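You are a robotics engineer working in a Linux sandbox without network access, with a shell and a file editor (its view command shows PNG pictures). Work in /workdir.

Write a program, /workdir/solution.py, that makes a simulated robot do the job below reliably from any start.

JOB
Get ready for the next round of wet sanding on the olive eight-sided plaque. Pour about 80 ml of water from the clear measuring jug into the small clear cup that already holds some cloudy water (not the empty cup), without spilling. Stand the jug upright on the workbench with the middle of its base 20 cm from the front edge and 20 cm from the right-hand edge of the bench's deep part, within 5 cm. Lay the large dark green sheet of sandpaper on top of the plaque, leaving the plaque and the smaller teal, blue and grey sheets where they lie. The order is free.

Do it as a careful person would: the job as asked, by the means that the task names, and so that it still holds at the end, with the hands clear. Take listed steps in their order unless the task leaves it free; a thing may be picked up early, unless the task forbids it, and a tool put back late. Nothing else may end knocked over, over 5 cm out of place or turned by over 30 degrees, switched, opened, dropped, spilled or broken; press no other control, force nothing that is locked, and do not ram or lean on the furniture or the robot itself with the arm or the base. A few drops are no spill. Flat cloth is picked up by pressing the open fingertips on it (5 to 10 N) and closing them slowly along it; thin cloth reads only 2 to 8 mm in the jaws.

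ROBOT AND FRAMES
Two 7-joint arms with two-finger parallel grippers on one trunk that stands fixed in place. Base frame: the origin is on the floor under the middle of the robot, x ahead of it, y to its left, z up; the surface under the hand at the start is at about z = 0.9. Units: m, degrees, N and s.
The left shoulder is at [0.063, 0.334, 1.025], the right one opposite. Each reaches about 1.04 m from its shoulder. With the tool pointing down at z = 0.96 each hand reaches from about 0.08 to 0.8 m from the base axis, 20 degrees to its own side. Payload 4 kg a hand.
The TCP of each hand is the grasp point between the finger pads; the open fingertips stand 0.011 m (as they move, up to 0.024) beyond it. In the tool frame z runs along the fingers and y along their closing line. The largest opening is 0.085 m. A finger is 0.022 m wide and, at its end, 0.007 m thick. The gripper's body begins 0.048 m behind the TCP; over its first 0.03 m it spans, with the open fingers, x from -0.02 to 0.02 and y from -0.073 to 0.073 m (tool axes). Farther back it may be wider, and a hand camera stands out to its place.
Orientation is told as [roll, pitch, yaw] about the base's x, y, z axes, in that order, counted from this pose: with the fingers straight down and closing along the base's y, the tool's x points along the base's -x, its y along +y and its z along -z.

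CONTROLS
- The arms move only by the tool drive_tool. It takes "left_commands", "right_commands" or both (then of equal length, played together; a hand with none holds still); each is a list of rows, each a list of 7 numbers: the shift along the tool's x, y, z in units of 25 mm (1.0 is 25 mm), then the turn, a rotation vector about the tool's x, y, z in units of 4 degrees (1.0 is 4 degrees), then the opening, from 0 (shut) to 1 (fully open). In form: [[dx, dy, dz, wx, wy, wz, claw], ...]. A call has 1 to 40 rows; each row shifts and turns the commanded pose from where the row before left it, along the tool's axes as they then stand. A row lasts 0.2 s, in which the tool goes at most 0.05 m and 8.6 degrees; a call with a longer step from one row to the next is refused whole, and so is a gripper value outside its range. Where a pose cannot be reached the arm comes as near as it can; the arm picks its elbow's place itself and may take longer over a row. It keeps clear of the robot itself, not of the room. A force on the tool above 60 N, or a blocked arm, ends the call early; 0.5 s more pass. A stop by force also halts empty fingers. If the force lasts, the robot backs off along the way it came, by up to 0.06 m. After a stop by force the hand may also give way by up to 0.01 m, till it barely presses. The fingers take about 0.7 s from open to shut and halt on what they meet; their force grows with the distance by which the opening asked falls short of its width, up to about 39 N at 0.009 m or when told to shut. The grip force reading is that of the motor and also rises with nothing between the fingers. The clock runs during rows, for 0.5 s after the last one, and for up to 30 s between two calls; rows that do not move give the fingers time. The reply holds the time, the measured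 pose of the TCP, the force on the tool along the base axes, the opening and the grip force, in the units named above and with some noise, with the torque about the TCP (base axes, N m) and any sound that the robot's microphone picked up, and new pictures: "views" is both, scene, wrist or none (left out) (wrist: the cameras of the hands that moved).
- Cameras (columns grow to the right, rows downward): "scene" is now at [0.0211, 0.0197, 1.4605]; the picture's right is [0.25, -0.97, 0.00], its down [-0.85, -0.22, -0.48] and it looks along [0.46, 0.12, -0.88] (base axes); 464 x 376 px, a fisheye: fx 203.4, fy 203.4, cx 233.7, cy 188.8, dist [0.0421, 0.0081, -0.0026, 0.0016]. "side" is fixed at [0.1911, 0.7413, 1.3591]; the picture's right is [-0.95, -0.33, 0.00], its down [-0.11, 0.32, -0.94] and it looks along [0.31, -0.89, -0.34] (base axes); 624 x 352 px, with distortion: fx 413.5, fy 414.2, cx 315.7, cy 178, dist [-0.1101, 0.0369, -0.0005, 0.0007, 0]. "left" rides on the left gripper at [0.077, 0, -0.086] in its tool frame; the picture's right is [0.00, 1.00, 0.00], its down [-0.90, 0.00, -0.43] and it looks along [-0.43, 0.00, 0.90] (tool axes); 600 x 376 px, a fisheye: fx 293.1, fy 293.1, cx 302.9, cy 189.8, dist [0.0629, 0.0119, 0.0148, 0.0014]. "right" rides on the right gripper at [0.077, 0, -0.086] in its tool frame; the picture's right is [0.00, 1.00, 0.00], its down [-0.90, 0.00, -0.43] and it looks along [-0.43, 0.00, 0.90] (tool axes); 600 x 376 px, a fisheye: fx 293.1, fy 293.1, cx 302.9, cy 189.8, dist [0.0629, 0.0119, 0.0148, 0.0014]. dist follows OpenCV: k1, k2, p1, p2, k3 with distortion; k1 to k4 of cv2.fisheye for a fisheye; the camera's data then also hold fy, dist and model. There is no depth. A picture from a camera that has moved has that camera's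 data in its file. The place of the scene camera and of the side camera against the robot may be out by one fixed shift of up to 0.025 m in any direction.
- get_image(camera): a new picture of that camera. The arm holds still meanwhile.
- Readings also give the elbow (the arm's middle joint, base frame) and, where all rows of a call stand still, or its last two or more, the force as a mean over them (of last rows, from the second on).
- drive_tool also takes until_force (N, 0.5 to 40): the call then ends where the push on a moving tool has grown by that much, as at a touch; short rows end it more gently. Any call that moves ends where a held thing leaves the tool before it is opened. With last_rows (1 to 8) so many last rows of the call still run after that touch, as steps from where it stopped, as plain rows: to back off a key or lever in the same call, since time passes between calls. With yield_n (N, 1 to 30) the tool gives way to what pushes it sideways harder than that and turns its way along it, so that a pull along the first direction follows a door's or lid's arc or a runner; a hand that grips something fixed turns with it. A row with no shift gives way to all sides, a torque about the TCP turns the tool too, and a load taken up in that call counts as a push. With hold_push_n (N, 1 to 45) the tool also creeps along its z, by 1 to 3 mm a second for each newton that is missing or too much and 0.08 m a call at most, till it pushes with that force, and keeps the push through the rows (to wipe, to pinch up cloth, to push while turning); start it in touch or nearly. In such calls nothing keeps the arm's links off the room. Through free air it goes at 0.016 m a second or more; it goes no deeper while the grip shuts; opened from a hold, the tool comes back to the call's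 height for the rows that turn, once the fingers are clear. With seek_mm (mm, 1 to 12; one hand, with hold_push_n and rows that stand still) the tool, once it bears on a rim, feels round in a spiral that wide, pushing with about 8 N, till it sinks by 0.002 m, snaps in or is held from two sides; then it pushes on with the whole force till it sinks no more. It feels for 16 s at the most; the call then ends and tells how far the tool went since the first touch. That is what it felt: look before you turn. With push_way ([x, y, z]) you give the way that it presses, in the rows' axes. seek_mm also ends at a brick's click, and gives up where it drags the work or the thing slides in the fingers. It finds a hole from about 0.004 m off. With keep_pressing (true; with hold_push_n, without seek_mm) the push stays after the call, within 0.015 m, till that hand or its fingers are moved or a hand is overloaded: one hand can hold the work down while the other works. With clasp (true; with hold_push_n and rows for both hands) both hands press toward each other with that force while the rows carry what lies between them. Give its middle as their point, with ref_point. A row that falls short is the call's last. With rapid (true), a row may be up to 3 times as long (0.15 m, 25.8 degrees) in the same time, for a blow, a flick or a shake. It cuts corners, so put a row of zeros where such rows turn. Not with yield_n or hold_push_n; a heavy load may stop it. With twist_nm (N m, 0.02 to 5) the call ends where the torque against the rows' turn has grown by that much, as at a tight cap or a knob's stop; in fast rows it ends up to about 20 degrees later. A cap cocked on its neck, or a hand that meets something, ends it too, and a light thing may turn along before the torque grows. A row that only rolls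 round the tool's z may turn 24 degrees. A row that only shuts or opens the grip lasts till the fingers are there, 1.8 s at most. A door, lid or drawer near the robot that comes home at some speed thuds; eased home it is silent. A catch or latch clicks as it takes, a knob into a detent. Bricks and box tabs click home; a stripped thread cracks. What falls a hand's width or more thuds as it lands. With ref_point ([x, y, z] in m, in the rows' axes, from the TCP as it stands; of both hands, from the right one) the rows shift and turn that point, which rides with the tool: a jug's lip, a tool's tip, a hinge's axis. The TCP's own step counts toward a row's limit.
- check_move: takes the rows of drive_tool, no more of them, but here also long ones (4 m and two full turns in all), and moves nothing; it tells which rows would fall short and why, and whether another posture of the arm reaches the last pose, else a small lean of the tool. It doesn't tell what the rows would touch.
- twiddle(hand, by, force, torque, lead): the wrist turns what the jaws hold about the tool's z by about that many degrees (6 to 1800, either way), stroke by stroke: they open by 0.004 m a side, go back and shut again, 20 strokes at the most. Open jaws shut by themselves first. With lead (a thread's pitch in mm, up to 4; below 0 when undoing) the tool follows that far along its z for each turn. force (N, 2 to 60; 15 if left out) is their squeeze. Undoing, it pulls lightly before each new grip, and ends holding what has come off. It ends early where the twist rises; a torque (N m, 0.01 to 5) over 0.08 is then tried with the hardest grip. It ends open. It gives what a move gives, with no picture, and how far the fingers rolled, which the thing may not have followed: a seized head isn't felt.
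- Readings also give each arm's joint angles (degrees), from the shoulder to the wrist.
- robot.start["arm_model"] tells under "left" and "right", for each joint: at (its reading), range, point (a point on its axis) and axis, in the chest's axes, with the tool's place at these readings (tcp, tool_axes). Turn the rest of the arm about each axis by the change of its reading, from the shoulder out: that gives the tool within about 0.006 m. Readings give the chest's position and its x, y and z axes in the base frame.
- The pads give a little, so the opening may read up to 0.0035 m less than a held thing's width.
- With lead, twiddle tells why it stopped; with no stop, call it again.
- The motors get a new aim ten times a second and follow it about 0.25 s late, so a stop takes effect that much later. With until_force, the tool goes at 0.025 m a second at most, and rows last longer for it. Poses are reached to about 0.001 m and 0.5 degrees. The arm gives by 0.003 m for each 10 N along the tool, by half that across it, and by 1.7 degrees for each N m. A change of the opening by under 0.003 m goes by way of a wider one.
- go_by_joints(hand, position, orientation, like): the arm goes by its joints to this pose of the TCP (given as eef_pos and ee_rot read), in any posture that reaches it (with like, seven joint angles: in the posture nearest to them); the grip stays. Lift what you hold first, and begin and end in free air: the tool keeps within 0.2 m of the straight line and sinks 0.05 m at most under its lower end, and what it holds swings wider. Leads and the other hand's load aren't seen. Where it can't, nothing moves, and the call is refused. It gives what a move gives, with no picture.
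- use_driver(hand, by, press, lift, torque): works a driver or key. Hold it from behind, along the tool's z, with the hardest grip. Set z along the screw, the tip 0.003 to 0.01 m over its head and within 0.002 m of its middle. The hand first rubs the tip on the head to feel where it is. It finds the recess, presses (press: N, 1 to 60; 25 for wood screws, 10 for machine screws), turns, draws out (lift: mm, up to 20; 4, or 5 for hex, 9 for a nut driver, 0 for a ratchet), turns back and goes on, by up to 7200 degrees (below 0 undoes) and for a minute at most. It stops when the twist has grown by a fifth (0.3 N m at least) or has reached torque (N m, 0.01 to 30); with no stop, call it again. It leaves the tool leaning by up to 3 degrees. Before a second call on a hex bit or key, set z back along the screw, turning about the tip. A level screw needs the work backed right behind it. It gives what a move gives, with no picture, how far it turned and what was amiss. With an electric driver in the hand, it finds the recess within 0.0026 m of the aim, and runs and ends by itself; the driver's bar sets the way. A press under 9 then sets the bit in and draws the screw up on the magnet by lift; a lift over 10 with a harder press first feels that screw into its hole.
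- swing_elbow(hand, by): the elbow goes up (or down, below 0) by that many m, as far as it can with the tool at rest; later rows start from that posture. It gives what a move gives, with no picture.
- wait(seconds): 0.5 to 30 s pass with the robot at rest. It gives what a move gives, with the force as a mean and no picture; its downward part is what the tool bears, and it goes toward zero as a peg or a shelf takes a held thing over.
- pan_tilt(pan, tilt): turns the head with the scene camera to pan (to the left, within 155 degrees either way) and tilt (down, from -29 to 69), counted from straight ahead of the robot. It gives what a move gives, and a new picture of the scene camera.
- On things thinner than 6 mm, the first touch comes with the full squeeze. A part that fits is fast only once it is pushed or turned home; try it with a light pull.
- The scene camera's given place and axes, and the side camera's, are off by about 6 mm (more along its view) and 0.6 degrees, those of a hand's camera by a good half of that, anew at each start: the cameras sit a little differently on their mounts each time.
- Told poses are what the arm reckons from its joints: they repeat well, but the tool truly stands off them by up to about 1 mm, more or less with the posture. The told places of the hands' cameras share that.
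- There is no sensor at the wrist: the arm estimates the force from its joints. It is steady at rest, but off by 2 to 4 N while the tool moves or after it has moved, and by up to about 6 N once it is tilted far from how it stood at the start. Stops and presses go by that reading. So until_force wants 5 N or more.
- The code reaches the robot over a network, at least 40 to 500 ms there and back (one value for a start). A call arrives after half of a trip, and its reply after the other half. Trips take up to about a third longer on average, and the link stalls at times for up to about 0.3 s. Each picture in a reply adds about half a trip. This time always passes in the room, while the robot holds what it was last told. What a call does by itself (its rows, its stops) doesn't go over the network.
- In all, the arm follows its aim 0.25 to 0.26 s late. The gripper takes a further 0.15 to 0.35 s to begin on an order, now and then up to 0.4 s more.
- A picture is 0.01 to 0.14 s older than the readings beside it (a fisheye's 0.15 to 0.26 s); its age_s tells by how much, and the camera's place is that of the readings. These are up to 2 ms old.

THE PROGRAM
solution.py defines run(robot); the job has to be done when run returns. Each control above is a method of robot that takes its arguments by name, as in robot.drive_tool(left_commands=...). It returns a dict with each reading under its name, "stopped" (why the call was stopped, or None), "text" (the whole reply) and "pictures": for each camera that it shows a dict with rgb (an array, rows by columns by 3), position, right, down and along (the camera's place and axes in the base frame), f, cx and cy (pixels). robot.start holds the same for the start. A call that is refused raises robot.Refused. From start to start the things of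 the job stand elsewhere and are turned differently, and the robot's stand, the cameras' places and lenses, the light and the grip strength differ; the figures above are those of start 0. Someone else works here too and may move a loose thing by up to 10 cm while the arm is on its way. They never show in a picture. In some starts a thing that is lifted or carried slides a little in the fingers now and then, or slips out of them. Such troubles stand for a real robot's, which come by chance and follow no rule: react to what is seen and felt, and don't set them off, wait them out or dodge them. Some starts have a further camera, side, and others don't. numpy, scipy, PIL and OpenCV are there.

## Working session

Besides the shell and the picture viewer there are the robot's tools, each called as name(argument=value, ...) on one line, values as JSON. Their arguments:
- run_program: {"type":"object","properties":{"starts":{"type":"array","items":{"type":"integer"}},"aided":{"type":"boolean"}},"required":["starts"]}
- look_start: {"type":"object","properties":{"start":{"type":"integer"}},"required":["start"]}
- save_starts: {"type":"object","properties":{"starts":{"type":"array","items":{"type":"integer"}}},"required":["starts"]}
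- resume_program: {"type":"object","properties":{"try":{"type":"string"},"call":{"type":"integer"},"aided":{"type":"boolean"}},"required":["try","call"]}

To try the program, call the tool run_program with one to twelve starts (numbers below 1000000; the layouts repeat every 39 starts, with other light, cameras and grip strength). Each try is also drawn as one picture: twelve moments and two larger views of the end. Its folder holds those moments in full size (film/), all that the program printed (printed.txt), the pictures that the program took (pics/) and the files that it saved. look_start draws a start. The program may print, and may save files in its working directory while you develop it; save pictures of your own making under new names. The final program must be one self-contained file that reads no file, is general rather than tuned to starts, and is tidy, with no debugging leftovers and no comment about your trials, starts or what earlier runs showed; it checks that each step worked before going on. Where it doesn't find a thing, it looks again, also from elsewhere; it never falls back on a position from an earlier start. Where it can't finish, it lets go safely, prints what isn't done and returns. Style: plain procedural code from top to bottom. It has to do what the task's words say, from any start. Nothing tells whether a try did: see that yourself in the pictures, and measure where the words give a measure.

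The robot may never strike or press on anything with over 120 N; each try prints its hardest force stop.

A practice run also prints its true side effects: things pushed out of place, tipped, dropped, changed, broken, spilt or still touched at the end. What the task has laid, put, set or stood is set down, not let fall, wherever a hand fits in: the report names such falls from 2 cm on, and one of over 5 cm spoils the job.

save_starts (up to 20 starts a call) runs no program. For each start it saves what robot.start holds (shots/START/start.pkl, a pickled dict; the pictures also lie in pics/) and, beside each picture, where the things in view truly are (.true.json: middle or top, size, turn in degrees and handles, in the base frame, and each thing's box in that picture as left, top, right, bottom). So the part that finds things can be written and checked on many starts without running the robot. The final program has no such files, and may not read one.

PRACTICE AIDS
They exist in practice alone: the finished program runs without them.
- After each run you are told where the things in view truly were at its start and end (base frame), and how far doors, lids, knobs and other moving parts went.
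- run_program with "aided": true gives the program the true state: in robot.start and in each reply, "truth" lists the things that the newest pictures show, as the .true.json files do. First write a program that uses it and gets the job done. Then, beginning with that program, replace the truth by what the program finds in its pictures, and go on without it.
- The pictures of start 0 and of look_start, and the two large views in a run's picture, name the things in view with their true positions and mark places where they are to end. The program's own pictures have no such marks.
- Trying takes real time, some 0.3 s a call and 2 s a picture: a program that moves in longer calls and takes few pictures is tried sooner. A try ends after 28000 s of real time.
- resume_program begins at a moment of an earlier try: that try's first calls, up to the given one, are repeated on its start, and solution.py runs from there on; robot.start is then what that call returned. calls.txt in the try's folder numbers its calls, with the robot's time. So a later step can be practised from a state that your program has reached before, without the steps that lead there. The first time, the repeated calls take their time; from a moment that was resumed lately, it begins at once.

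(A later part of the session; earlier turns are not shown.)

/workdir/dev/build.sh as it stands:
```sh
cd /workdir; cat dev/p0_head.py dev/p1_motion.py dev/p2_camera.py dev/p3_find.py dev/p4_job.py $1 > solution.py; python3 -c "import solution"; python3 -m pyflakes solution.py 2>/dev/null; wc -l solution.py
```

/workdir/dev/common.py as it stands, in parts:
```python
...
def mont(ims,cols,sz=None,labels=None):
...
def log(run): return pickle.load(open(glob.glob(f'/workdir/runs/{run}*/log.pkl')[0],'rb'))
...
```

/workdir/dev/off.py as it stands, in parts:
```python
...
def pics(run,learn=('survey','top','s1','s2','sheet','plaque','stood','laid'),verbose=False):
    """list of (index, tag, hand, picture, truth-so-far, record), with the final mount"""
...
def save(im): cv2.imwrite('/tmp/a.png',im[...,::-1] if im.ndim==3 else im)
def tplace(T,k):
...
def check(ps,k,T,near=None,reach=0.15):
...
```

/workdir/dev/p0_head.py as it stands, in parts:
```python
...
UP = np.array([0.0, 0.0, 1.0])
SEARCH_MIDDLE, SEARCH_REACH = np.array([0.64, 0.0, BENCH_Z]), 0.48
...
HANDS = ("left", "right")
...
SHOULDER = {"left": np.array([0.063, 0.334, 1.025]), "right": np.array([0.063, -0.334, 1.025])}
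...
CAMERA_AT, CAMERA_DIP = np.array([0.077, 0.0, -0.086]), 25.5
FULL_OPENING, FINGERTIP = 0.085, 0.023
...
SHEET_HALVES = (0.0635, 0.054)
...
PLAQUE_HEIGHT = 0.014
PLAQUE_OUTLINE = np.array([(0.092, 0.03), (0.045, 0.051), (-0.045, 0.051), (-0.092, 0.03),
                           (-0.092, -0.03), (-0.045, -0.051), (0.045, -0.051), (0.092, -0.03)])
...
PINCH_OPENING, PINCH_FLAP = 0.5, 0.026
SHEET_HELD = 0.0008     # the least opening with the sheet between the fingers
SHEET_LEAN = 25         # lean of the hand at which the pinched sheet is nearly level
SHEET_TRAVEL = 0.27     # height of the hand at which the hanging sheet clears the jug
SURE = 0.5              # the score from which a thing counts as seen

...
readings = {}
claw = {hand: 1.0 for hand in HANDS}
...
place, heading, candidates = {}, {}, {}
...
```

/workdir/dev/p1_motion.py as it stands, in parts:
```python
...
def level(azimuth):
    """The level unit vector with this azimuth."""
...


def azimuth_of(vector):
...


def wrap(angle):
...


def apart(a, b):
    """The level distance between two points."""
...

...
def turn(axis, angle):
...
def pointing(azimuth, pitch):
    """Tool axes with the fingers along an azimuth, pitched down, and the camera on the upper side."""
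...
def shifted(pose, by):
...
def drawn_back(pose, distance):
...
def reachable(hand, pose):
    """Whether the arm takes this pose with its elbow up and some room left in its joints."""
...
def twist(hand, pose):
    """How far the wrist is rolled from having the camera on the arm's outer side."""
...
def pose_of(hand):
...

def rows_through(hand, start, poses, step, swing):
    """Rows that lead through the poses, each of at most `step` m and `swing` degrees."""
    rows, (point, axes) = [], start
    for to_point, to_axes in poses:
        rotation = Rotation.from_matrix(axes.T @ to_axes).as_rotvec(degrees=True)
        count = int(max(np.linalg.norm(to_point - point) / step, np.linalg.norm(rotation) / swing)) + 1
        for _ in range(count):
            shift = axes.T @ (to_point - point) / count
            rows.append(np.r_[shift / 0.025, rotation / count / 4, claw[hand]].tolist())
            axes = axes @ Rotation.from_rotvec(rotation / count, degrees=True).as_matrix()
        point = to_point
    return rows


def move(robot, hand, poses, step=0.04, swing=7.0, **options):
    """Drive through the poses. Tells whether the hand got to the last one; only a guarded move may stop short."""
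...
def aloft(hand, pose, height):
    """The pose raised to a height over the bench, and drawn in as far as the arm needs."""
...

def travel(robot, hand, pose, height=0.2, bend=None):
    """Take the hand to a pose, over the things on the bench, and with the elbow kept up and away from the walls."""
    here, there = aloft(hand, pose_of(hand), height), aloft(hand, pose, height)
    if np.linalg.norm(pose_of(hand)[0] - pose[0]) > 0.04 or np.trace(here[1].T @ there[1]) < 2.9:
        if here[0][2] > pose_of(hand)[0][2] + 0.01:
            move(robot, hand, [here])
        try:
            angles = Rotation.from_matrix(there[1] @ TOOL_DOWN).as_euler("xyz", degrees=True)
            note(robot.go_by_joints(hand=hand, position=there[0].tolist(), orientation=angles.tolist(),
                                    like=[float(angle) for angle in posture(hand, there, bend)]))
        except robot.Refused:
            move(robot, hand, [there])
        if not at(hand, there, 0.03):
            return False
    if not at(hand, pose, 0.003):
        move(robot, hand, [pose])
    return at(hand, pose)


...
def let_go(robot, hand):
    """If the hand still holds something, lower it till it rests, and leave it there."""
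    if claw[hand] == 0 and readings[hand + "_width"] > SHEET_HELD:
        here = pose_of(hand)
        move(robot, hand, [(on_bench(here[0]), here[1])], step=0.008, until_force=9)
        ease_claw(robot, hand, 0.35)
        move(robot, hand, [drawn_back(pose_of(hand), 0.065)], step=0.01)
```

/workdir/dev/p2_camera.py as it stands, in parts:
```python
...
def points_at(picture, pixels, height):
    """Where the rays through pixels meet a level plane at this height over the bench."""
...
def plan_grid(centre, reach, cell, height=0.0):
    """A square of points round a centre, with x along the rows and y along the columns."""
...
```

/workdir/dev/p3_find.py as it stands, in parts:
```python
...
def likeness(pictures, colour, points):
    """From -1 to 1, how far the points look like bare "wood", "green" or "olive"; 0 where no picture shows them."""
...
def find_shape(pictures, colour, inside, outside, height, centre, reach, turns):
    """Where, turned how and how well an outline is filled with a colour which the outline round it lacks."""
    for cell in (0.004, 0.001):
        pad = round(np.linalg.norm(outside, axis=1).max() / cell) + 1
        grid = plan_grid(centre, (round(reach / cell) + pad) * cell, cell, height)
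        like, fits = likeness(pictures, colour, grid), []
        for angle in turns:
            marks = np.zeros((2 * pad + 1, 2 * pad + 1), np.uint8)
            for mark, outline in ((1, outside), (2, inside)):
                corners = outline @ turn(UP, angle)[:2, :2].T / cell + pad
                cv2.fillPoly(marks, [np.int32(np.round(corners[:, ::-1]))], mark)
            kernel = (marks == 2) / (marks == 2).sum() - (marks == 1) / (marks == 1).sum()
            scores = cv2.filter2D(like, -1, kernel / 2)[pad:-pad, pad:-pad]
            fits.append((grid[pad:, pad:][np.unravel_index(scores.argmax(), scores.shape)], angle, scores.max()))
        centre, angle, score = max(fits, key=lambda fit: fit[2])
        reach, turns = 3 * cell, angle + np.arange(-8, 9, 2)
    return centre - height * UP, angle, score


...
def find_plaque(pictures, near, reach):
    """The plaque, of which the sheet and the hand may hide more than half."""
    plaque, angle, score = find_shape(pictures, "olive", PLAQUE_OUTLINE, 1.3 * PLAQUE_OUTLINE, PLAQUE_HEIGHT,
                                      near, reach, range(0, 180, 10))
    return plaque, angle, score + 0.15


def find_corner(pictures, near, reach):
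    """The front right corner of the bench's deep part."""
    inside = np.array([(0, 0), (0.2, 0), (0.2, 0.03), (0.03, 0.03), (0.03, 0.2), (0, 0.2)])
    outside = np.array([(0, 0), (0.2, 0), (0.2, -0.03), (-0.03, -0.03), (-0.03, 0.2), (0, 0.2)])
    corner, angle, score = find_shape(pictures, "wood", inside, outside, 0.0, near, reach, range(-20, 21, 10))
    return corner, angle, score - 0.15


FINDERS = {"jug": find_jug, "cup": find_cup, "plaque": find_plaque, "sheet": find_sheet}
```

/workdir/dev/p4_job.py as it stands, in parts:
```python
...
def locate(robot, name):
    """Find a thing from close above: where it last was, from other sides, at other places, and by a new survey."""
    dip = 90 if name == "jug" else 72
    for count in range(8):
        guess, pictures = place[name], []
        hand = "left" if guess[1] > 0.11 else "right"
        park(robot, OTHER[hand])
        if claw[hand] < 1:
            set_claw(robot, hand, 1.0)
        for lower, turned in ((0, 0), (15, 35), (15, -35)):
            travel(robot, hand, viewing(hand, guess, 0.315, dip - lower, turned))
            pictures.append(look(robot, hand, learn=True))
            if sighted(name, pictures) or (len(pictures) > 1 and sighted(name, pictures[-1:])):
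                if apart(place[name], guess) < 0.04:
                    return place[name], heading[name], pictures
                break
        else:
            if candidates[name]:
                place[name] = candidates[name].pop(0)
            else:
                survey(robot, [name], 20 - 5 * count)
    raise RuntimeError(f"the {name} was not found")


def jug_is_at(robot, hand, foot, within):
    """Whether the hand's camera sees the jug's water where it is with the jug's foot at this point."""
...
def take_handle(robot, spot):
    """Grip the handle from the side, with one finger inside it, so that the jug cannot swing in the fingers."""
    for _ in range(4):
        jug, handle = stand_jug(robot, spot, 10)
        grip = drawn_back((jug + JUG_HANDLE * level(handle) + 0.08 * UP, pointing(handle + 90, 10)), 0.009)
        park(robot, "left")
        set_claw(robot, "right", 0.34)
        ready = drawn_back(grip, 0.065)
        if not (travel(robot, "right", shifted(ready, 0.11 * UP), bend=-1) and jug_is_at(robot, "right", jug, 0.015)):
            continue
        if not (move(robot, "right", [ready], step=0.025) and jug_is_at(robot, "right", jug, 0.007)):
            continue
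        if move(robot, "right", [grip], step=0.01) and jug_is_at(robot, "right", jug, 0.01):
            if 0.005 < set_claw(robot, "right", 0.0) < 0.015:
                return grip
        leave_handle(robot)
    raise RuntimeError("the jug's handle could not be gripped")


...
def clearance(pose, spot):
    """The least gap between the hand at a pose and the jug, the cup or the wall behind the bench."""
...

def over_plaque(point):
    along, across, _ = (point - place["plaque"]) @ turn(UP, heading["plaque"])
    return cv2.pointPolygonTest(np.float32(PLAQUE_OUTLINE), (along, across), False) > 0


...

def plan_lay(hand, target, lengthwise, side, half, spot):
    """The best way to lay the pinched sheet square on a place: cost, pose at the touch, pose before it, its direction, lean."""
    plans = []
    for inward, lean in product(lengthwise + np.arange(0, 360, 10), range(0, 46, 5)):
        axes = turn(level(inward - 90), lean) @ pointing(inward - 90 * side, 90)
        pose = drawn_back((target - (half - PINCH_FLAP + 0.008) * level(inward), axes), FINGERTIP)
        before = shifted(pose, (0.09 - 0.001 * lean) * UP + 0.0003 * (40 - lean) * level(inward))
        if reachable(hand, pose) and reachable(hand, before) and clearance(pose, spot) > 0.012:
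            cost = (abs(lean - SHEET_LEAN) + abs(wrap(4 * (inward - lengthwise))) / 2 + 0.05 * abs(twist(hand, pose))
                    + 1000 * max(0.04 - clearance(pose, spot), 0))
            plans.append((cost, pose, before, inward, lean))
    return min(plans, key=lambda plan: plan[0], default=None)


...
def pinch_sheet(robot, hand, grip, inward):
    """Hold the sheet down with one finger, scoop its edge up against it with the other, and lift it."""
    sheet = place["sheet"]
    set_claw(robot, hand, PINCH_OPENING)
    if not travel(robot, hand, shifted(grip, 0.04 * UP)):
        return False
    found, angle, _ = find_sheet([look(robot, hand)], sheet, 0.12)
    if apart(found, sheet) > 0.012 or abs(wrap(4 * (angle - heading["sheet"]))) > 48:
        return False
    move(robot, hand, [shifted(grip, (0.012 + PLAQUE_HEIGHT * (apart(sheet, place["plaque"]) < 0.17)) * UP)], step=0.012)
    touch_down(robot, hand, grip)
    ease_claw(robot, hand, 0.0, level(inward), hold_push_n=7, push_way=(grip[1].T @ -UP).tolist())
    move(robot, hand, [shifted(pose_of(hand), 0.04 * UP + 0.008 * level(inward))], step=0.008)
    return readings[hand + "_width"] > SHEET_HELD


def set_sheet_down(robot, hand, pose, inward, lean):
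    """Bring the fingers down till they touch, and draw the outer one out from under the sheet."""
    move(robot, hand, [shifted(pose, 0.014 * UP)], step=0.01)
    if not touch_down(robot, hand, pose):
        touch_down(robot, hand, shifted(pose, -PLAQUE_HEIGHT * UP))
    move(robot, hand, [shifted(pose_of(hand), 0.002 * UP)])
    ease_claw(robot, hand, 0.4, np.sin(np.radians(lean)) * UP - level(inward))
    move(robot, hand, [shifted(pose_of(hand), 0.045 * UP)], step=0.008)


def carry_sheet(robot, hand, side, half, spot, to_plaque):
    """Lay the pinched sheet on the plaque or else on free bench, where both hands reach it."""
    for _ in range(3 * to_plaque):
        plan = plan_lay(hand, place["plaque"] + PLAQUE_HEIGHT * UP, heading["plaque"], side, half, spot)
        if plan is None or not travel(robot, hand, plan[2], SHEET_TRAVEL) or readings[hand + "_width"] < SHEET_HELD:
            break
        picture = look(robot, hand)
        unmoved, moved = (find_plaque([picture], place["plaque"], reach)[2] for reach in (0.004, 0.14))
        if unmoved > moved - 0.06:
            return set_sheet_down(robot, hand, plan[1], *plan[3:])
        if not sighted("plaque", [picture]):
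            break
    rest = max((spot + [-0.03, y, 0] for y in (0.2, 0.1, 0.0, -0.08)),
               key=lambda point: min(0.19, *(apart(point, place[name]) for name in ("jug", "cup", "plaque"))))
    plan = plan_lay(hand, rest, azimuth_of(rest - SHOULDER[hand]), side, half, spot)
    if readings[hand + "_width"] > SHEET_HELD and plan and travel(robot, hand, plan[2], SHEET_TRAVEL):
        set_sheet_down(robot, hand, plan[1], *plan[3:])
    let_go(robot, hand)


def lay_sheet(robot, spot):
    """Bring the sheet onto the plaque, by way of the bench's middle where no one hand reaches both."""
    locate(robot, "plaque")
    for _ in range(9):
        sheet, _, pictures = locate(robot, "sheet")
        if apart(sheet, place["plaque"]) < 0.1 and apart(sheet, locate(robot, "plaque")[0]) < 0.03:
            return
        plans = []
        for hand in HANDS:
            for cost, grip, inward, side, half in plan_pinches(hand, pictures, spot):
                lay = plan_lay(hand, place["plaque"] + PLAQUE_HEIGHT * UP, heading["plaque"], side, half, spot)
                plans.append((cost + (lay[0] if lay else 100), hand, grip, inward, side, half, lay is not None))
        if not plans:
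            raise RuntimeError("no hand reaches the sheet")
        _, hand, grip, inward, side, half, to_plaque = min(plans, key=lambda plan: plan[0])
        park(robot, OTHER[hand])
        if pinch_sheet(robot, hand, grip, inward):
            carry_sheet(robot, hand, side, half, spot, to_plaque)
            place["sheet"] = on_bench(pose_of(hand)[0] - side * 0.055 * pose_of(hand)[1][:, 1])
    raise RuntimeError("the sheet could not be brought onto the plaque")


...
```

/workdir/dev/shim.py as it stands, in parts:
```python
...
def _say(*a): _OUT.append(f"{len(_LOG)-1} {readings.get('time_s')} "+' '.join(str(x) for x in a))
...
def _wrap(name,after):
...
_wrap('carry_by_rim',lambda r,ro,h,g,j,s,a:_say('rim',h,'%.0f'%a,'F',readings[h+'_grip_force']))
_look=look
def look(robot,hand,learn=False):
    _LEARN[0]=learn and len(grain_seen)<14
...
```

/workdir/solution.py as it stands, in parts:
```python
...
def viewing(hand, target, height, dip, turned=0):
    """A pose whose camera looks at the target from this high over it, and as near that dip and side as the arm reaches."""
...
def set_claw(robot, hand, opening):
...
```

View /tmp/a.png

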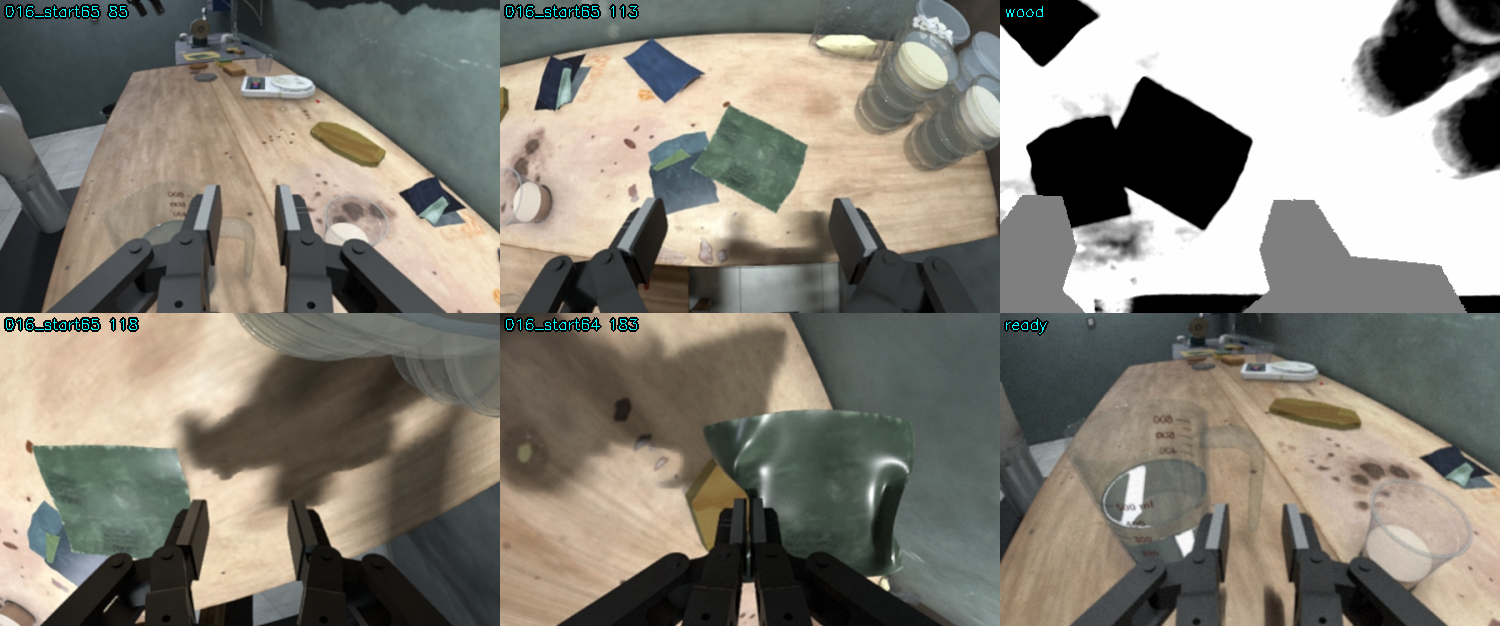

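```bash
cd /workdir && python3 - <<'E'
p='dev/p4_job.py'; s=open(p).read()
s=s.replace('''        if not (travel(robot, "right", shifted(ready, 0.11 * UP), bend=-1) and jug_is_at(robot, "right", jug, 0.015)):
            continue
        if not (move(robot, "right", [ready], step=0.025) and''','''        above = ready[0] + 0.11 * UP, pointing(handle + 90, 38)
        if not (travel(robot, "right", above, bend=-1) and jug_is_at(robot, "right", jug, 0.015)):
            continue
        if not (move(robot, "right", [ready], step=0.025, swing=5) and''')
a=s.index('def over_plaque('); b=s.index('def plan_lay(')
s=s[:a]+'''def over_plaque(points):
    along, across, _ = np.moveaxis(abs((points - place["plaque"]) @ turn(UP, heading["plaque"])), -1, 0)
    return across < np.interp(along, *PLAQUE_OUTLINE[1::-1].T, right=0)


def plaque_is_in_place(robot, hand):
    """Whether all that the hand's camera sees past the held sheet agrees with the plaque's last place."""
    grid = plan_grid(place["plaque"], 0.16, 0.003, PLAQUE_HEIGHT)
    olive = likeness([look(robot, hand)], "olive", grid)
    return olive[over_plaque(grid)].sum() > 0.6 * olive[olive > 0].sum()


def clutter(pictures, points):
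    """The share of the points that are not bare bench."""
    return (1 - likeness(pictures, "wood", points).mean()) / 2


def plan_pinches(hand, pictures, spot):
    """The ways to pinch the sheet at the middle of an edge, one finger on it and one on bare bench beside it."""
    plans = []
    for edge, side in product(range(4), (-1, 1)):
        inward, half = heading["sheet"] + 90 * edge, SHEET_HALVES[edge % 2]
        middle = place["sheet"] - half * level(inward)
        tip = middle + (PINCH_FLAP - FULL_OPENING * PINCH_OPENING / 2) * level(inward)
        beside = middle - 0.015 * level(inward) + np.linspace(-0.05, 0.05, 11)[None, :, None] * level(inward + 90)
        uneven = over_plaque(middle - 0.015 * level(inward)) != over_plaque(middle + PINCH_FLAP * level(inward))
        for pitch in range(90, 59, -3):
            grip = drawn_back((tip, pointing(inward - 90 * side, pitch)), FINGERTIP)
            if reachable(hand, grip) and reachable(hand, shifted(grip, 0.05 * UP)) and clearance(grip, spot) > 0.015:
                under_camera = plan_grid(grip[0] + grip[1] @ CAMERA_AT, 0.045, 0.005)
                cost = (200 * clutter(pictures, beside) + 600 * clutter(pictures, under_camera) + 80 * uneven
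                        + 20 * (edge % 2) + 2 * (90 - pitch) + 0.1 * abs(twist(hand, grip)))
                plans.append((cost, grip, inward, side, half))
                break
    return plans


'''+s[b:]
a=s.index('def carry_sheet('); b=s.index('def lay_sheet(')
s=s[:a]+'''def carry_sheet(robot, hand, side, half, spot):
    """Lay the pinched sheet on the plaque or else on free bench, where both hands reach it."""
    for _ in range(3):
        plan = plan_lay(hand, place["plaque"] + PLAQUE_HEIGHT * UP, heading["plaque"], side, half, spot)
        if not (plan and travel(robot, hand, plan[2]) and holding(hand)):
            break
        plaque = place["plaque"]
        if plaque_is_in_place(robot, hand) or apart(plaque, locate(robot, "plaque")[0]) < 0.01:
            if travel(robot, hand, plan[2]):
                return set_sheet_down(robot, hand, plan[1], *plan[3:])
    rest = max((spot + [-0.03, y, 0] for y in (0.2, 0.1, 0.0, -0.08)),
               key=lambda point: min(0.19, *(apart(point, place[name]) for name in ("jug", "cup", "plaque"))))
    plan = plan_lay(hand, rest, azimuth_of(rest - SHOULDER[hand]), side, half, spot)
    if holding(hand) and plan and travel(robot, hand, plan[2]):
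        set_sheet_down(robot, hand, plan[1], *plan[3:])
    let_go(robot, hand)


'''+s[b:]
s=s.replace('''return readings[hand + "_width"] > SHEET_HELD''','''return holding(hand)''')
s=s.replace("hand, grip, inward, side, half, lay is not None))","hand, grip, inward, side, half))").replace("side, half, to_plaque = min","side, half = min").replace("half, spot, to_plaque)","half, spot)")
s=s.replace('''pose_of(hand)[1][:, 1])
    raise''','''pose_of(hand)[1][:, 1])
            candidates["sheet"] = [sheet]
    raise''')
s=s.replace('''        hand = "left" if guess[1] > 0.11 else "right"
''','''        hand = "left" if holding("right") or (guess[1] > 0.11 and not holding("left")) else "right"
''')
open(p,'w').write(s)
p='dev/p1_motion.py'; s=open(p).read()
s=s.replace('''def rows_through(''','''def holding(hand):
    return claw[hand] == 0 and readings[hand + "_width"] > 0.0008


def rows_through(''')
s=s.replace('''if claw[hand] == 0 and readings[hand + "_width"] > SHEET_HELD:''','''if holding(hand):''')
s=s.replace("def travel(robot, hand, pose, height=0.2, bend=None):","def travel(robot, hand, pose, bend=None):")
s=s.replace('''    here, there = aloft(''','''    height = TRAVEL_HEIGHT + SHEET_HANG * holding(hand)
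    here, there = aloft(''')
open(p,'w').write(s)
p='dev/p0_head.py'; s=open(p).read()
s=s.replace('''SHEET_HELD = 0.0008     # the least opening with the sheet between the fingers
''','').replace('''SHEET_TRAVEL = 0.27     # height of the hand at which the hanging sheet clears the jug
''','''SHEET_HANG = 0.07       # how far the pinched sheet hangs below the hand
TRAVEL_HEIGHT = 0.2     # height at which an empty hand clears the things on the bench
''')
open(p,'w').write(s)
p='dev/p3_find.py'; s=open(p).read()
s=s.replace('''            kernel = (marks == 2) / (marks == 2).sum() - (marks == 1) / (marks == 1).sum()
            scores = cv2.filter2D(like, -1, kernel / 2)[pad:-pad, pad:-pad]''','''            scores = cv2.filter2D(like, -1, marks / abs(marks).sum())[pad:-pad, pad:-pad]''')
s=s.replace("marks = np.zeros((2 * pad + 1, 2 * pad + 1), np.uint8)","marks = np.zeros((2 * pad + 1, 2 * pad + 1))").replace("((1, outside), (2, inside))","((-1, outside), (1, inside))")
s=s.replace("1.3 * PLAQUE_OUTLINE","1.06 * PLAQUE_OUTLINE").replace("return plaque, angle, score + 0.15","return plaque, angle, score + 0.35")
open(p,'w').write(s)
E
python3 - <<'E'
exec(open('/workdir/dev/off.py').read())
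import glob
for d in sorted(glob.glob('/workdir/runs/01[146]*')):
    run=os.path.basename(d); P=pics(run); known=None; o=[]
    S=[x[3] for x in P if x[1]=='survey'][:6]; T=P[5][4]
    c,a,s=find_corner(S,SEARCH_MIDDLE,SEARCH_REACH); o.append('corner %s %d s%.2f'%(np.round(1000*(c-tplace(T,'corner')[0])[:2]),a,s)); o+= [check(S,k,T) for k in ('plaque','sheet')]
    for i,tag,h,p,T,r in P:
        c,y=tplace(T,'plaque'); aim=points_at(p,np.array([[p['cx'],p['cy']]]),0)[0]
        if tag=='locate' and apart(aim,c)<0.06:
            f=find_plaque([p],c,0.14); known=known or f
            o.append('[%d: %.0f %.0fd s%.2f]'%(i,1000*apart(f[0],c),wrap(2*(f[1]-y-12))/2,f[2]))
        if tag=='carry_sheet':
            def ratio(dv):
                place['plaque'],heading['plaque']=known[0]+dv,known[1]
                grid = plan_grid(place["plaque"], 0.16, 0.003, PLAQUE_HEIGHT); olive = likeness([p], "olive", grid)
                return olive[over_plaque(grid)].sum()/olive[olive > 0].sum()
            o.append('<%.2f | %.2f %.2f>'%(ratio(0),max(ratio(0.02*level(a)) for a in range(0,360,30)),max(ratio(0.035*level(a)) for a in range(0,360,30))))
    print(run[-2:],' '.join(o)); place.clear()
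E
```

```text
40 corner [-1.  0.] 0 s0.82 plaque 0,-3 12d s1.16 sheet -1,0 2d s0.90 [80: 2 -2d s1.22] <0.87 | 0.66 0.43> [134: 1 -2d s0.63] [136: 1 -2d s0.63]
51 corner [-2. -3.] 0 s0.75 plaque -4,2 12d s1.21 sheet 0,3 2d s0.89 [203: 3 0d s1.22] <0.89 | 0.71 0.50> [232: 2 2d s0.65] [235: 3 2d s0.63]
58 corner [-4. -4.] 0 s0.78 plaque -6,0 13d s1.21 sheet -1,1 2d s0.89 [108: 3 -1d s1.22] <0.84 | 0.75 0.60> [142: 2 -1d s0.65] [145: 2 -1d s0.65]
67 corner [-1.  0.] 0 s0.58 plaque -1,-1 13d s1.20 sheet 1,2 2d s0.87 [107: 1 1d s1.23] <0.89 | 0.74 0.67> [141: 2 3d s0.69] [144: 1 3d s0.68] [147: 1 3d s0.68]
68 corner [-1. -3.] 0 s0.74 plaque -5,-5 10d s1.19 sheet 0,-1 2d s0.89 [109: 2 0d s1.23] <0.92 | 0.68 0.44> [172: 1 0d s0.62] [175: 1 0d s0.62]
69 corner [-2. -1.] 0 s0.62 plaque -3,0 14d s1.21 sheet 0,0 2d s0.90 [110: 2 0d s1.23] <0.89 | 0.63 0.52> <0.93 | 0.74 0.59> <0.91 | 0.66 0.52> <0.83 | 0.62 0.44> <0.70 | 0.51 0.34> [195: 3 2d s0.65] [198: 3 2d s0.65]
70 corner [-1. -4.] 0 s0.78 plaque -4,-2 10d s1.16 sheet -1,-1 2d s0.90 [108: 3 0d s1.22] <0.87 | 0.72 0.51> [141: 3 0d s0.56] [144: 3 0d s0.56]
72 corner [-2.  0.] 0 s0.76 plaque -4,-1 12d s1.05 sheet 0,2 2d s0.90 [112: 1 0d s1.23] <0.91 | 0.65 0.41> [146: 1 0d s0.72] [149: 1 0d s0.72]
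64 corner [-2. -2.] 0 s0.75 plaque -7,-4 14d s1.20 sheet 0,2 2d s0.88 [108: 3 0d s1.23] <0.20 | 0.03 -0.21> [197: 3 0d s0.86] [200: 3 2d s0.88]
65 corner [-1. -1.] 0 s0.79 plaque -2,0 9d s1.20 sheet 2,3 2d s0.90 [109: 2 1d s1.22] [147: 2 -3d s1.12] [150: 1 -1d s1.23] [153: 2 1d s1.19] <0.56 | 0.62 0.45> [211: 2 -5d s0.68] [214: 7 7d s0.80] <0.78 | 0.67 0.56> [240: 1 2d s0.64] [243: 1 2d s0.63]
77 corner [-2. -3.] 0 s0.81 plaque -1,-1 12d s1.21 sheet 0,0 2d s0.90 [107: 2 -2d s1.22] [144: 2 -2d s1.22] [147: 3 -2d s1.19] [150: 3 -2d s1.22] <0.93 | 0.75 0.56> <0.90 | 0.67 0.39> [208: 4 2d s0.60] [211: 4 2d s0.60]
```

```bash
cd /workdir && sed -i 's/score + 0.35/score + 0.4/; s/return corner, angle, score - 0.15/return corner, angle, score - 0.08/' dev/p3_find.py && sed -i 's/> 0.6 \* olive/> 0.68 * olive/' dev/p4_job.py && python3 - <<'E'
exec(open('/workdir/dev/off.py').read())
import glob
for run in ('011_start40','014_start69','014_start68','014_start72','016_start64','016_start65'):
    P=pics(run)
    for (i,tag,h,p,T,r),nx in zip(P,P[1:]):
        if tag=='locate' and nx[1]=='pinch_sheet':
          for k in FINDERS: place[k],heading[k]=tplace(T,k)
          heading['plaque']+=12; spot=tplace(T,'corner')[0]+[0.2,0.2,0]
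          for dy in ((0,-0.06) if i==113 else (0,)):
            place['sheet']=place['sheet']+[0,dy,0]; o=[]
            for hand in HANDS:
                for cost, grip, inward, side, half in plan_pinches(hand,[p],spot):
                    lay = plan_lay(hand, place["plaque"] + PLAQUE_HEIGHT * UP, heading["plaque"], side, half, spot)
                    o.append((cost+(lay[0] if lay else 100),'%s%d/%d c%.0f+%s p%.0f'%(hand[0],inward,side,cost,'%.0f'%lay[0] if lay else '-',np.degrees(np.arcsin(min(1,-grip[1][2,2]))))))
            print(run[-2:],i,dy,' | '.join(x[1] for x in sorted(o)[:4]))
E
```

```text
40 84 0 r60/1 c84+- p90 | r60/-1 c97+- p90 | r330/1 c243+- p90 | r240/-1 c271+- p84
40 108 0 l148/1 c102+1 p90 | l148/-1 c118+3 p87 | l238/-1 c128+3 p90 | l418/1 c142+1 p90
69 113 0 r59/1 c88+12 p90 | r59/-1 c98+12 p90 | r329/1 c251+10 p90 | r239/-1 c304+12 p84
69 113 -0.06 r59/1 c69+12 p90 | r149/1 c192+10 p69 | r239/-1 c208+12 p84 | r329/1 c328+10 p90
69 157 0 r149/1 c79+12 p90 | l149/1 c86+6 p90 | l239/-1 c119+3 p90 | l149/-1 c129+3 p87
68 113 0 r59/1 c119+- p87 | r329/1 c252+- p90 | r239/-1 c545+- p63 | r329/-1 c631+- p90
68 113 -0.06 r59/1 c71+- p84 | r329/1 c321+- p90 | r239/-1 c329+- p75 | r329/-1 c726+- p90
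68 141 0 l236/-1 c89+6 p90 | l56/1 c96+3 p90 | l146/1 c156+3 p90 | l146/-1 c154+6 p90
72 116 0 r60/1 c136+16 p84 | r330/1 c277+16 p90 | r240/-1 c471+13 p75 | r330/-1 c658+13 p90
64 112 0 r60/1 c104+- p87 | r330/1 c230+- p90 | r240/-1 c404+- p72 | r150/1 c415+- p60
64 125 0 r60/1 c104+- p87 | r330/1 c228+- p90 | r240/-1 c403+- p72 | r150/1 c416+- p60
64 143 0 r65/1 c87+- p90 | r335/1 c251+- p90 | r335/-1 c259+- p90 | r65/-1 c283+- p90
64 168 0 l67/1 c80+16 p90 | l247/-1 c86+13 p90 | l157/-1 c108+13 p90 | l337/1 c153+16 p90
65 113 0 r60/1 c85+25 p90 | r60/-1 c104+24 p90 | r330/1 c230+25 p90 | r240/-1 c283+24 p84
65 113 -0.06 r60/1 c59+25 p90 | r150/1 c194+25 p69 | r240/-1 c212+24 p84 | r330/1 c321+25 p90
65 126 0 r60/1 c85+25 p90 | r60/-1 c103+24 p90 | r330/1 c227+25 p90 | r240/-1 c281+24 p84
65 182 0 r61/1 c74+25 p90 | r61/-1 c207+24 p90 | r241/-1 c274+24 p87 | r331/1 c277+25 p90
65 214 0 l288/-1 c396+6 p72 | l18/1 c409+3 p66 | l108/1 c553+3 p60
```

```bash
cd /workdir && cat > dev/n.sh <<'E'
for d in /workdir/runs/$1*; do echo "== $(basename $d)"; grep -E "$2" $d/notes.txt | grep -vE 'put_back stopped|ease_claw stopped' | cut -d' ' -f1,3- | cut -c1-100; done
E
python3 - <<'E'
for p in ('/workdir/dev/shim.py','/workdir/dev/inject.py'):
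    s=open(p).read()
    s=s.replace("_look=look\n","_wrap('plaque_is_in_place',lambda r,*a:r or _say('!plaque moved'))\n_look=look\n")
    open(p,'w').write(s)
E
sh dev/build.sh dev/inject.py
```

```text
1008 solution.py
```

run_program(starts=[104,103], aided=true)

```text
start 104: the program ran to its end; ended at 684 s after 294 calls; force stops 0; side effects: none; picture: runs/017_start104/film.png
truly, at the start (base frame, m): measuring jug middle [0.363, 0.115, 0.962], turned 175.0 degrees; clear plastic water cup middle [0.647, -0.006, 0.936], turned 26.0 degrees; workbench top [0.59, 0.462, 0.9], turned -90.0 degrees; dark green eight-hundred-grit sandpaper middle [0.719, -0.347, 0.902], its own corners [[0.703, -0.264, 0.905], [0.641, -0.375, 0.904], [0.735, -0.424, 0.9], [0.801, -0.313, 0.9]], 100% lying open; green resin and wood plaque middle [0.814, 0.238, 0.907], turned 9.0 degrees
truly, at the end (base frame, m): measuring jug middle [0.449, 0.003, 0.962], turned -20.0 degrees; clear plastic water cup middle [0.647, -0.006, 0.936], turned 26.0 degrees; workbench top [0.59, 0.462, 0.9], turned -90.0 degrees; dark green eight-hundred-grit sandpaper middle [0.823, 0.322, 0.918], its own corners [[0.858, 0.396, 0.922], [0.747, 0.338, 0.926], [0.785, 0.257, 0.924], [0.905, 0.297, 0.917]], 97% lying open; green resin and wood plaque middle [0.829, 0.323, 0.907], turned 9.0 degrees; lid middle [0.727, -0.611, 1.048], turned 98.0 degrees; lid middle [0.78, -0.536, 1.048], turned 98.0 degrees; tub of white pearl powder middle [0.727, -0.611, 1.035], turned 98.0 degrees; lid middle [0.723, -0.61, 1.018], turned 51.0 degrees; tub of cream glow powder middle [0.78, -0.536, 1.035], turned 98.0 degrees; lid middle [0.782, -0.535, 1.018], turned 51.0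 degrees; empty clear tub middle [0.723, -0.61, 1.005], turned 51.0 degrees; dark slate three-twenty-grit sandpaper middle [0.684, -0.251, 0.901], its own corners [[0.638, -0.218, 0.902], [0.659, -0.303, 0.901], [0.732, -0.279, 0.901], [0.707, -0.203, 0.902]], 100% lying open; lid middle [0.725, -0.609, 0.988], turned 4.0 degrees; empty clear tub middle [0.782, -0.535, 1.005], turned 51.0 degrees; lid middle [0.781, -0.536, 0.988], turned 4.0 degrees
truly, parts that move: blue scale tare button slides from 0 (shut) to 2 (open) mm: -0 at the start, -0 to -0 on the way, -0 at the end; pink scale power button slides from 0 (shut) to 2 (open) mm: -0 at the start, -0 to -0 on the way, -0 at the end

start 103: the program ran to its end; ended at 596 s after 281 calls; force stops 0; side effects: none; picture: runs/017_start103/film.png
truly, at the start (base frame, m): measuring jug middle [0.609, 0.109, 0.962], turned 122.0 degrees; clear plastic water cup middle [0.775, -0.074, 0.936], turned -75.0 degrees; workbench top [0.64, 0.513, 0.9], turned -90.0 degrees; dark green eight-hundred-grit sandpaper middle [0.77, -0.296, 0.902], its own corners [[0.753, -0.214, 0.905], [0.691, -0.324, 0.904], [0.785, -0.374, 0.9], [0.851, -0.263, 0.9]], 100% lying open; green resin and wood plaque middle [0.898, 0.325, 0.907], turned -140.0 degrees
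truly, at the end (base frame, m): measuring jug middle [0.497, 0.059, 0.962], turned -18.0 degrees; clear plastic water cup middle [0.775, -0.074, 0.936], turned -75.0 degrees; workbench top [0.64, 0.513, 0.9], turned -90.0 degrees; dark green eight-hundred-grit sandpaper middle [0.893, 0.324, 0.924], its own corners [[0.829, 0.333, 0.948], [0.912, 0.252, 0.934], [0.968, 0.322, 0.922], [0.87, 0.401, 0.932]], 86% lying open; green resin and wood plaque middle [0.898, 0.325, 0.907], turned -140.0 degrees; lid middle [0.777, -0.561, 1.048], turned 98.0 degrees; tub of white pearl powder middle [0.777, -0.561, 1.035], turned 98.0 degrees; lid middle [0.773, -0.559, 1.018], turned 51.0 degrees; empty clear tub middle [0.773, -0.559, 1.005], turned 51.0 degrees; lid middle [0.83, -0.485, 1.048], turned 98.0 degrees; lid middle [0.775, -0.559, 0.988], turned 4.0 degrees; tub of cream glow powder middle [0.83, -0.485, 1.035], turned 98.0 degrees; lid middle [0.832, -0.485, 1.018], turned 51.0 degrees; empty clear tub middle [0.775, -0.559, 0.974], turned 4.0 degrees; lid middle [0.775, -0.56, 0.957], turned -43.0 degrees; empty clear tub middle [0.832, -0.485, 1.005], turned 51.0 degrees
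truly, parts that move: blue scale tare button slides from 0 (shut) to 2 (open) mm: -0 at the start, -0 to -0 on the way, -0 at the end; pink scale power button slides from 0 (shut) to 2 (open) mm: -0 at the start, -0 to -0 on the way, -0 at the end
```

```bash
cd /workdir; sh dev/n.sh 017 '!|pours|pinch|laid| at |cup'
```

```text
== 017_start103
28 see cup 775,-76 0d s0.84  err 0,-2
28 !INJECT cup 54,44
31 !INJECT jug -17,-58
37 !notat -17,-5,-4 s0.09
51 at 0,0,0 s0.83
54 at 0,-0,0 s0.77
58 at -2,-1,-1 s0.73
68 !INJECT stand -38,33
72 !notat 12,-7,-3 s0.11
83 at -1,1,-1 s0.68
86 at -0,0,0 s0.85
89 at -1,2,-1 s0.59
102 see cup 775,-76 0d s0.62  err 0,-2
114 see cup 775,-76 0d s0.83  err 0,-2
121 at -0,1,-1 s0.68
124 at -0,-0,-0 s0.85
127 at -1,2,-1 s0.59
140 see cup 775,-75 0d s0.75  err 0,-1
174 !INJECT plaque -44,32
178 !INJECT sheet 57,19
183 !nopinch right in 242 z-0.87 w42.7
201 pinch right in 62 z-1.00 w1.7
204 !INJECT drop
219 pinch right in 64 z-1.00 w1.7
228 laid right in 57 lean 5
243 pinch left in 254 z-1.00 w2.4
248 !plaque moved
267 laid left in 322 lean 35
281 pours [ 64.  121.8 141.5] = 77.5 cpu 20
== 017_start104
28 see cup 648,-7 0d s0.82  err 1,-1
28 !INJECT cup 61,34
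32 !INJECT jug -56,-21
38 !notat 12,18,-0 s0.23
53 at -2,-1,-1 s0.80
56 at -3,-0,-0 s0.72
60 at -2,-2,-3 s0.72
70 !INJECT stand -38,-32
74 !notat 17,13,-1 s0.12
85 at -4,2,-2 s0.69
88 at -3,1,3 s0.87
91 at -3,1,2 s0.63
104 see cup 648,-7 0d s0.67  err 1,-1
116 see cup 647,-5 0d s0.86  err 0,1
123 at -4,1,-2 s0.69
126 at -3,1,2 s0.87
129 at -3,1,2 s0.63
142 see cup 648,-6 0d s0.74  err 1,-0
174 !INJECT plaque -22,50
178 !INJECT sheet 33,50
183 !nopinch right in 242 z-0.98 w42.4
201 pinch right in 62 z-1.00 w2.4
204 !INJECT drop
212 !unseen sheet 772,275 62d s0.13  err 69,617 open 1.0 top 0.912
215 !unseen sheet 772,275 62d s0.02  err 69,617 open 1.0 top 0.912
215 !unseen sheet 772,275 62d s0.04  err 69,617 open 1.0 top 0.912
218 !unseen sheet 772,275 62d s-0.14  err 69,617 open 1.0 top 0.912
218 !unseen sheet 772,275 62d s0.02  err 69,617 open 1.0 top 0.912
233 pinch right in 68 z-1.00 w1.6
238 !plaque moved
254 laid right in 148 lean 25
269 pinch left in 148 z-1.00 w1.6
280 laid left in 382 lean 25
294 pours [ 65.8 113.9 150. ] = 84.2 cpu 24
```

```bash
cd /workdir && python3 - <<'E'
exec(open('/workdir/dev/off.py').read())
L=log('017_start104'); last=None
for i,(t,r) in enumerate(L):
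    x=[x for x in r.get('truth',[]) if 'plaque' in x['name']]
    if x:
        if last and apart(last[1],x[0]['centre'])>0.004:
            print(last,i,x[0]['centre'])
            for j in range(last[0],i+1): print(j,L[j][0],L[j][1]['call'],L[j][1]['time_s'],L[j][1]['left_eef_pos'],L[j][1]['right_eef_pos'])
        last=(i,x[0]['centre'])
ims=[];lab=[]
for run in ('017_start103','017_start104'):
    P=[o for o in pics(run) if o[1] in('locate','carry_sheet')]
    c=[o for o in P if o[1]=='carry_sheet'][-1]
    for o in (c,P[-2]): ims.append(o[3]['rgb']); lab.append(f'{run} {o[0]}')
save(mont(ims,4,(450,282),lab))
E
```

```text
(206, [0.814, 0.238, 0.907]) 207 [0.824, 0.296, 0.907]
206 carry_sheet:travel go_by_joints 473.6 [0.4074, 0.5749, 1.1852] [0.7207, 0.239, 1.0995]
207 carry_sheet:travel drive_tool 475.3 [0.4075, 0.5749, 1.1853] [0.739, 0.2542, 0.9764]
(207, [0.824, 0.296, 0.907]) 208 [0.829, 0.323, 0.907]
207 carry_sheet:travel drive_tool 475.3 [0.4075, 0.5749, 1.1853] [0.739, 0.2542, 0.9764]
208 park:travel drive_tool 477.6 [0.4074, 0.5749, 1.1853] [0.7202, 0.2381, 1.1001]Traceback (most recent call last):
  File "<stdin>", line 13, in <module>
IndexError: list index out of range
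```

View /tmp/a.png

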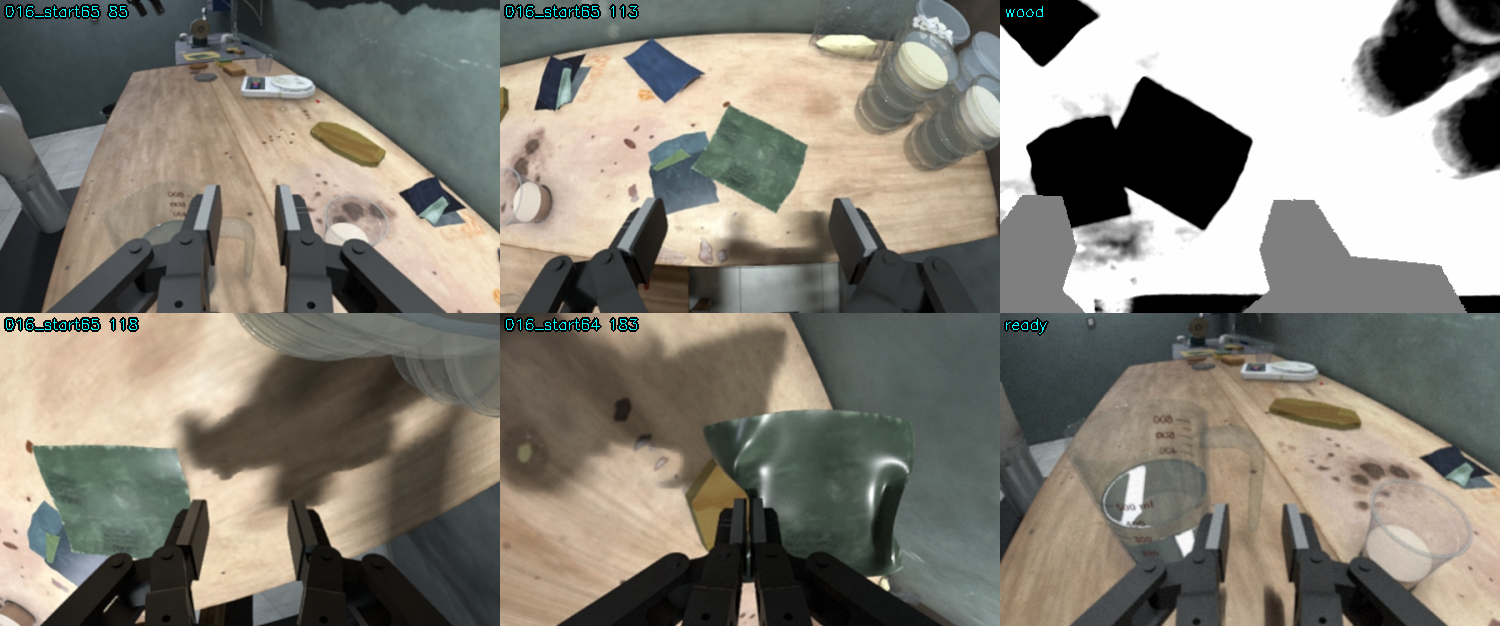

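```bash
cd /workdir && python3 - <<'E'
exec(open('/workdir/dev/off.py').read())
ims=[];lab=[]
for run in ('017_start103','017_start104'):
    P=[o for o in pics(run) if o[1] in('locate','plaque_is_in_place')]
    c=[o for o in P if o[1]=='plaque_is_in_place'][-1]
    for o in (c,P[-2]): ims.append(o[3]['rgb']); lab.append(f'{run} {o[0]}')
save(mont(ims,4,(450,282),lab))
E
```

```text
(no output)
```

View /tmp/a.png

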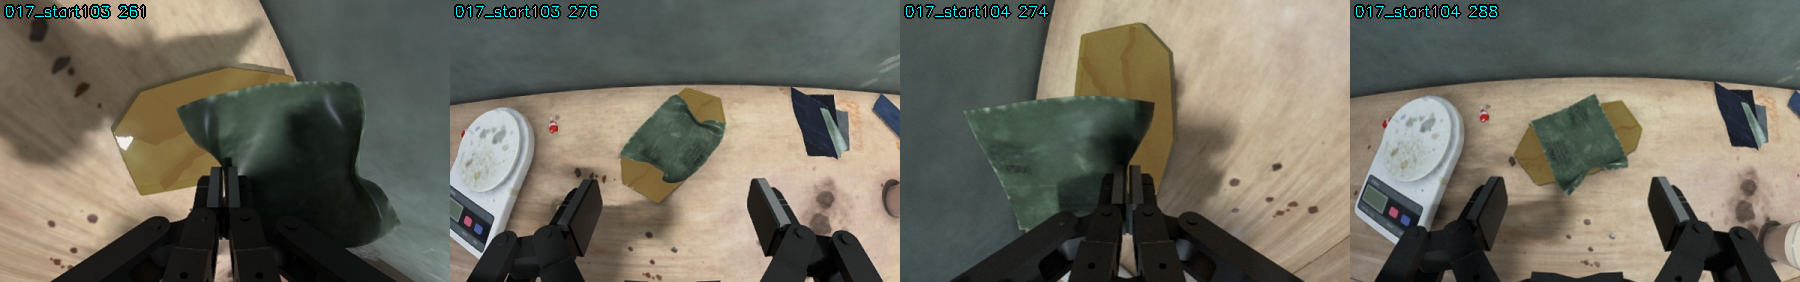

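```bash
cd /workdir && python3 - <<'E'
p='dev/p4_job.py'; s=open(p).read()
def rep(a,b):
    global s
    assert s.count(a)==1,(a,s.count(a)); s=s.replace(a,b)
rep('''        if claw[hand] < 1:
            set_claw(robot, hand, 1.0)
        for lower, turned in ((0, 0), (15, 35), (15, -35)):
            travel(robot, hand, viewing(hand, guess, 0.315, dip - lower, turned))
''','''        for lower, turned in ((0, 0), (15, 35), (15, -35)):
            travel(robot, hand, viewing(hand, guess, 0.315, dip - lower, turned))
            if claw[hand] < 1:
                set_claw(robot, hand, 1.0)
''')
rep('''    """The ways to pinch the sheet at the middle of an edge, one finger on it and one on bare bench beside it."""''',
'''    """The ways to pinch the sheet at the middle of an edge, one finger on it and one on bare bench beside it.

    A pinch leaves a crease, so an edge that has one already is preferred.
    """''')
rep('''        for pitch in range(90, 59, -3):''','''        fresh = abs(wrap(inward - heading.get("crease", inward))) > 45
        for pitch in range(90, 59, -3):''')
rep("+ 20 * (edge % 2) + 2 * (90 - pitch)","+ 70 * fresh + 20 * (edge % 2) + 2 * (90 - pitch)")
rep('''    move(robot, hand, [shifted(pose_of(hand), 0.04 * UP + 0.008 * level(inward))], step=0.008)
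''','''    move(robot, hand, [shifted(pose_of(hand), 0.04 * UP + 0.008 * level(inward))], step=0.008)
    heading["crease"] = inward
''')
rep('''    move(robot, hand, [shifted(pose_of(hand), 0.045 * UP)], step=0.008)
''','''    move(robot, hand, [shifted(pose_of(hand), 0.045 * UP)], step=0.008)
    heading["crease"] = inward
''')
open(p,'w').write(s)
E
sh dev/build.sh; awk 'length>120{print NR": "length}' solution.py | tr '\n' ' '; sh dev/build.sh dev/shim.py
```

```text
935 solution.py
132: 123 330: 127 338: 126 415: 130 425: 125 669: 121 677: 123 688: 123 691: 123 826: 128 853: 121 989 solution.py
```

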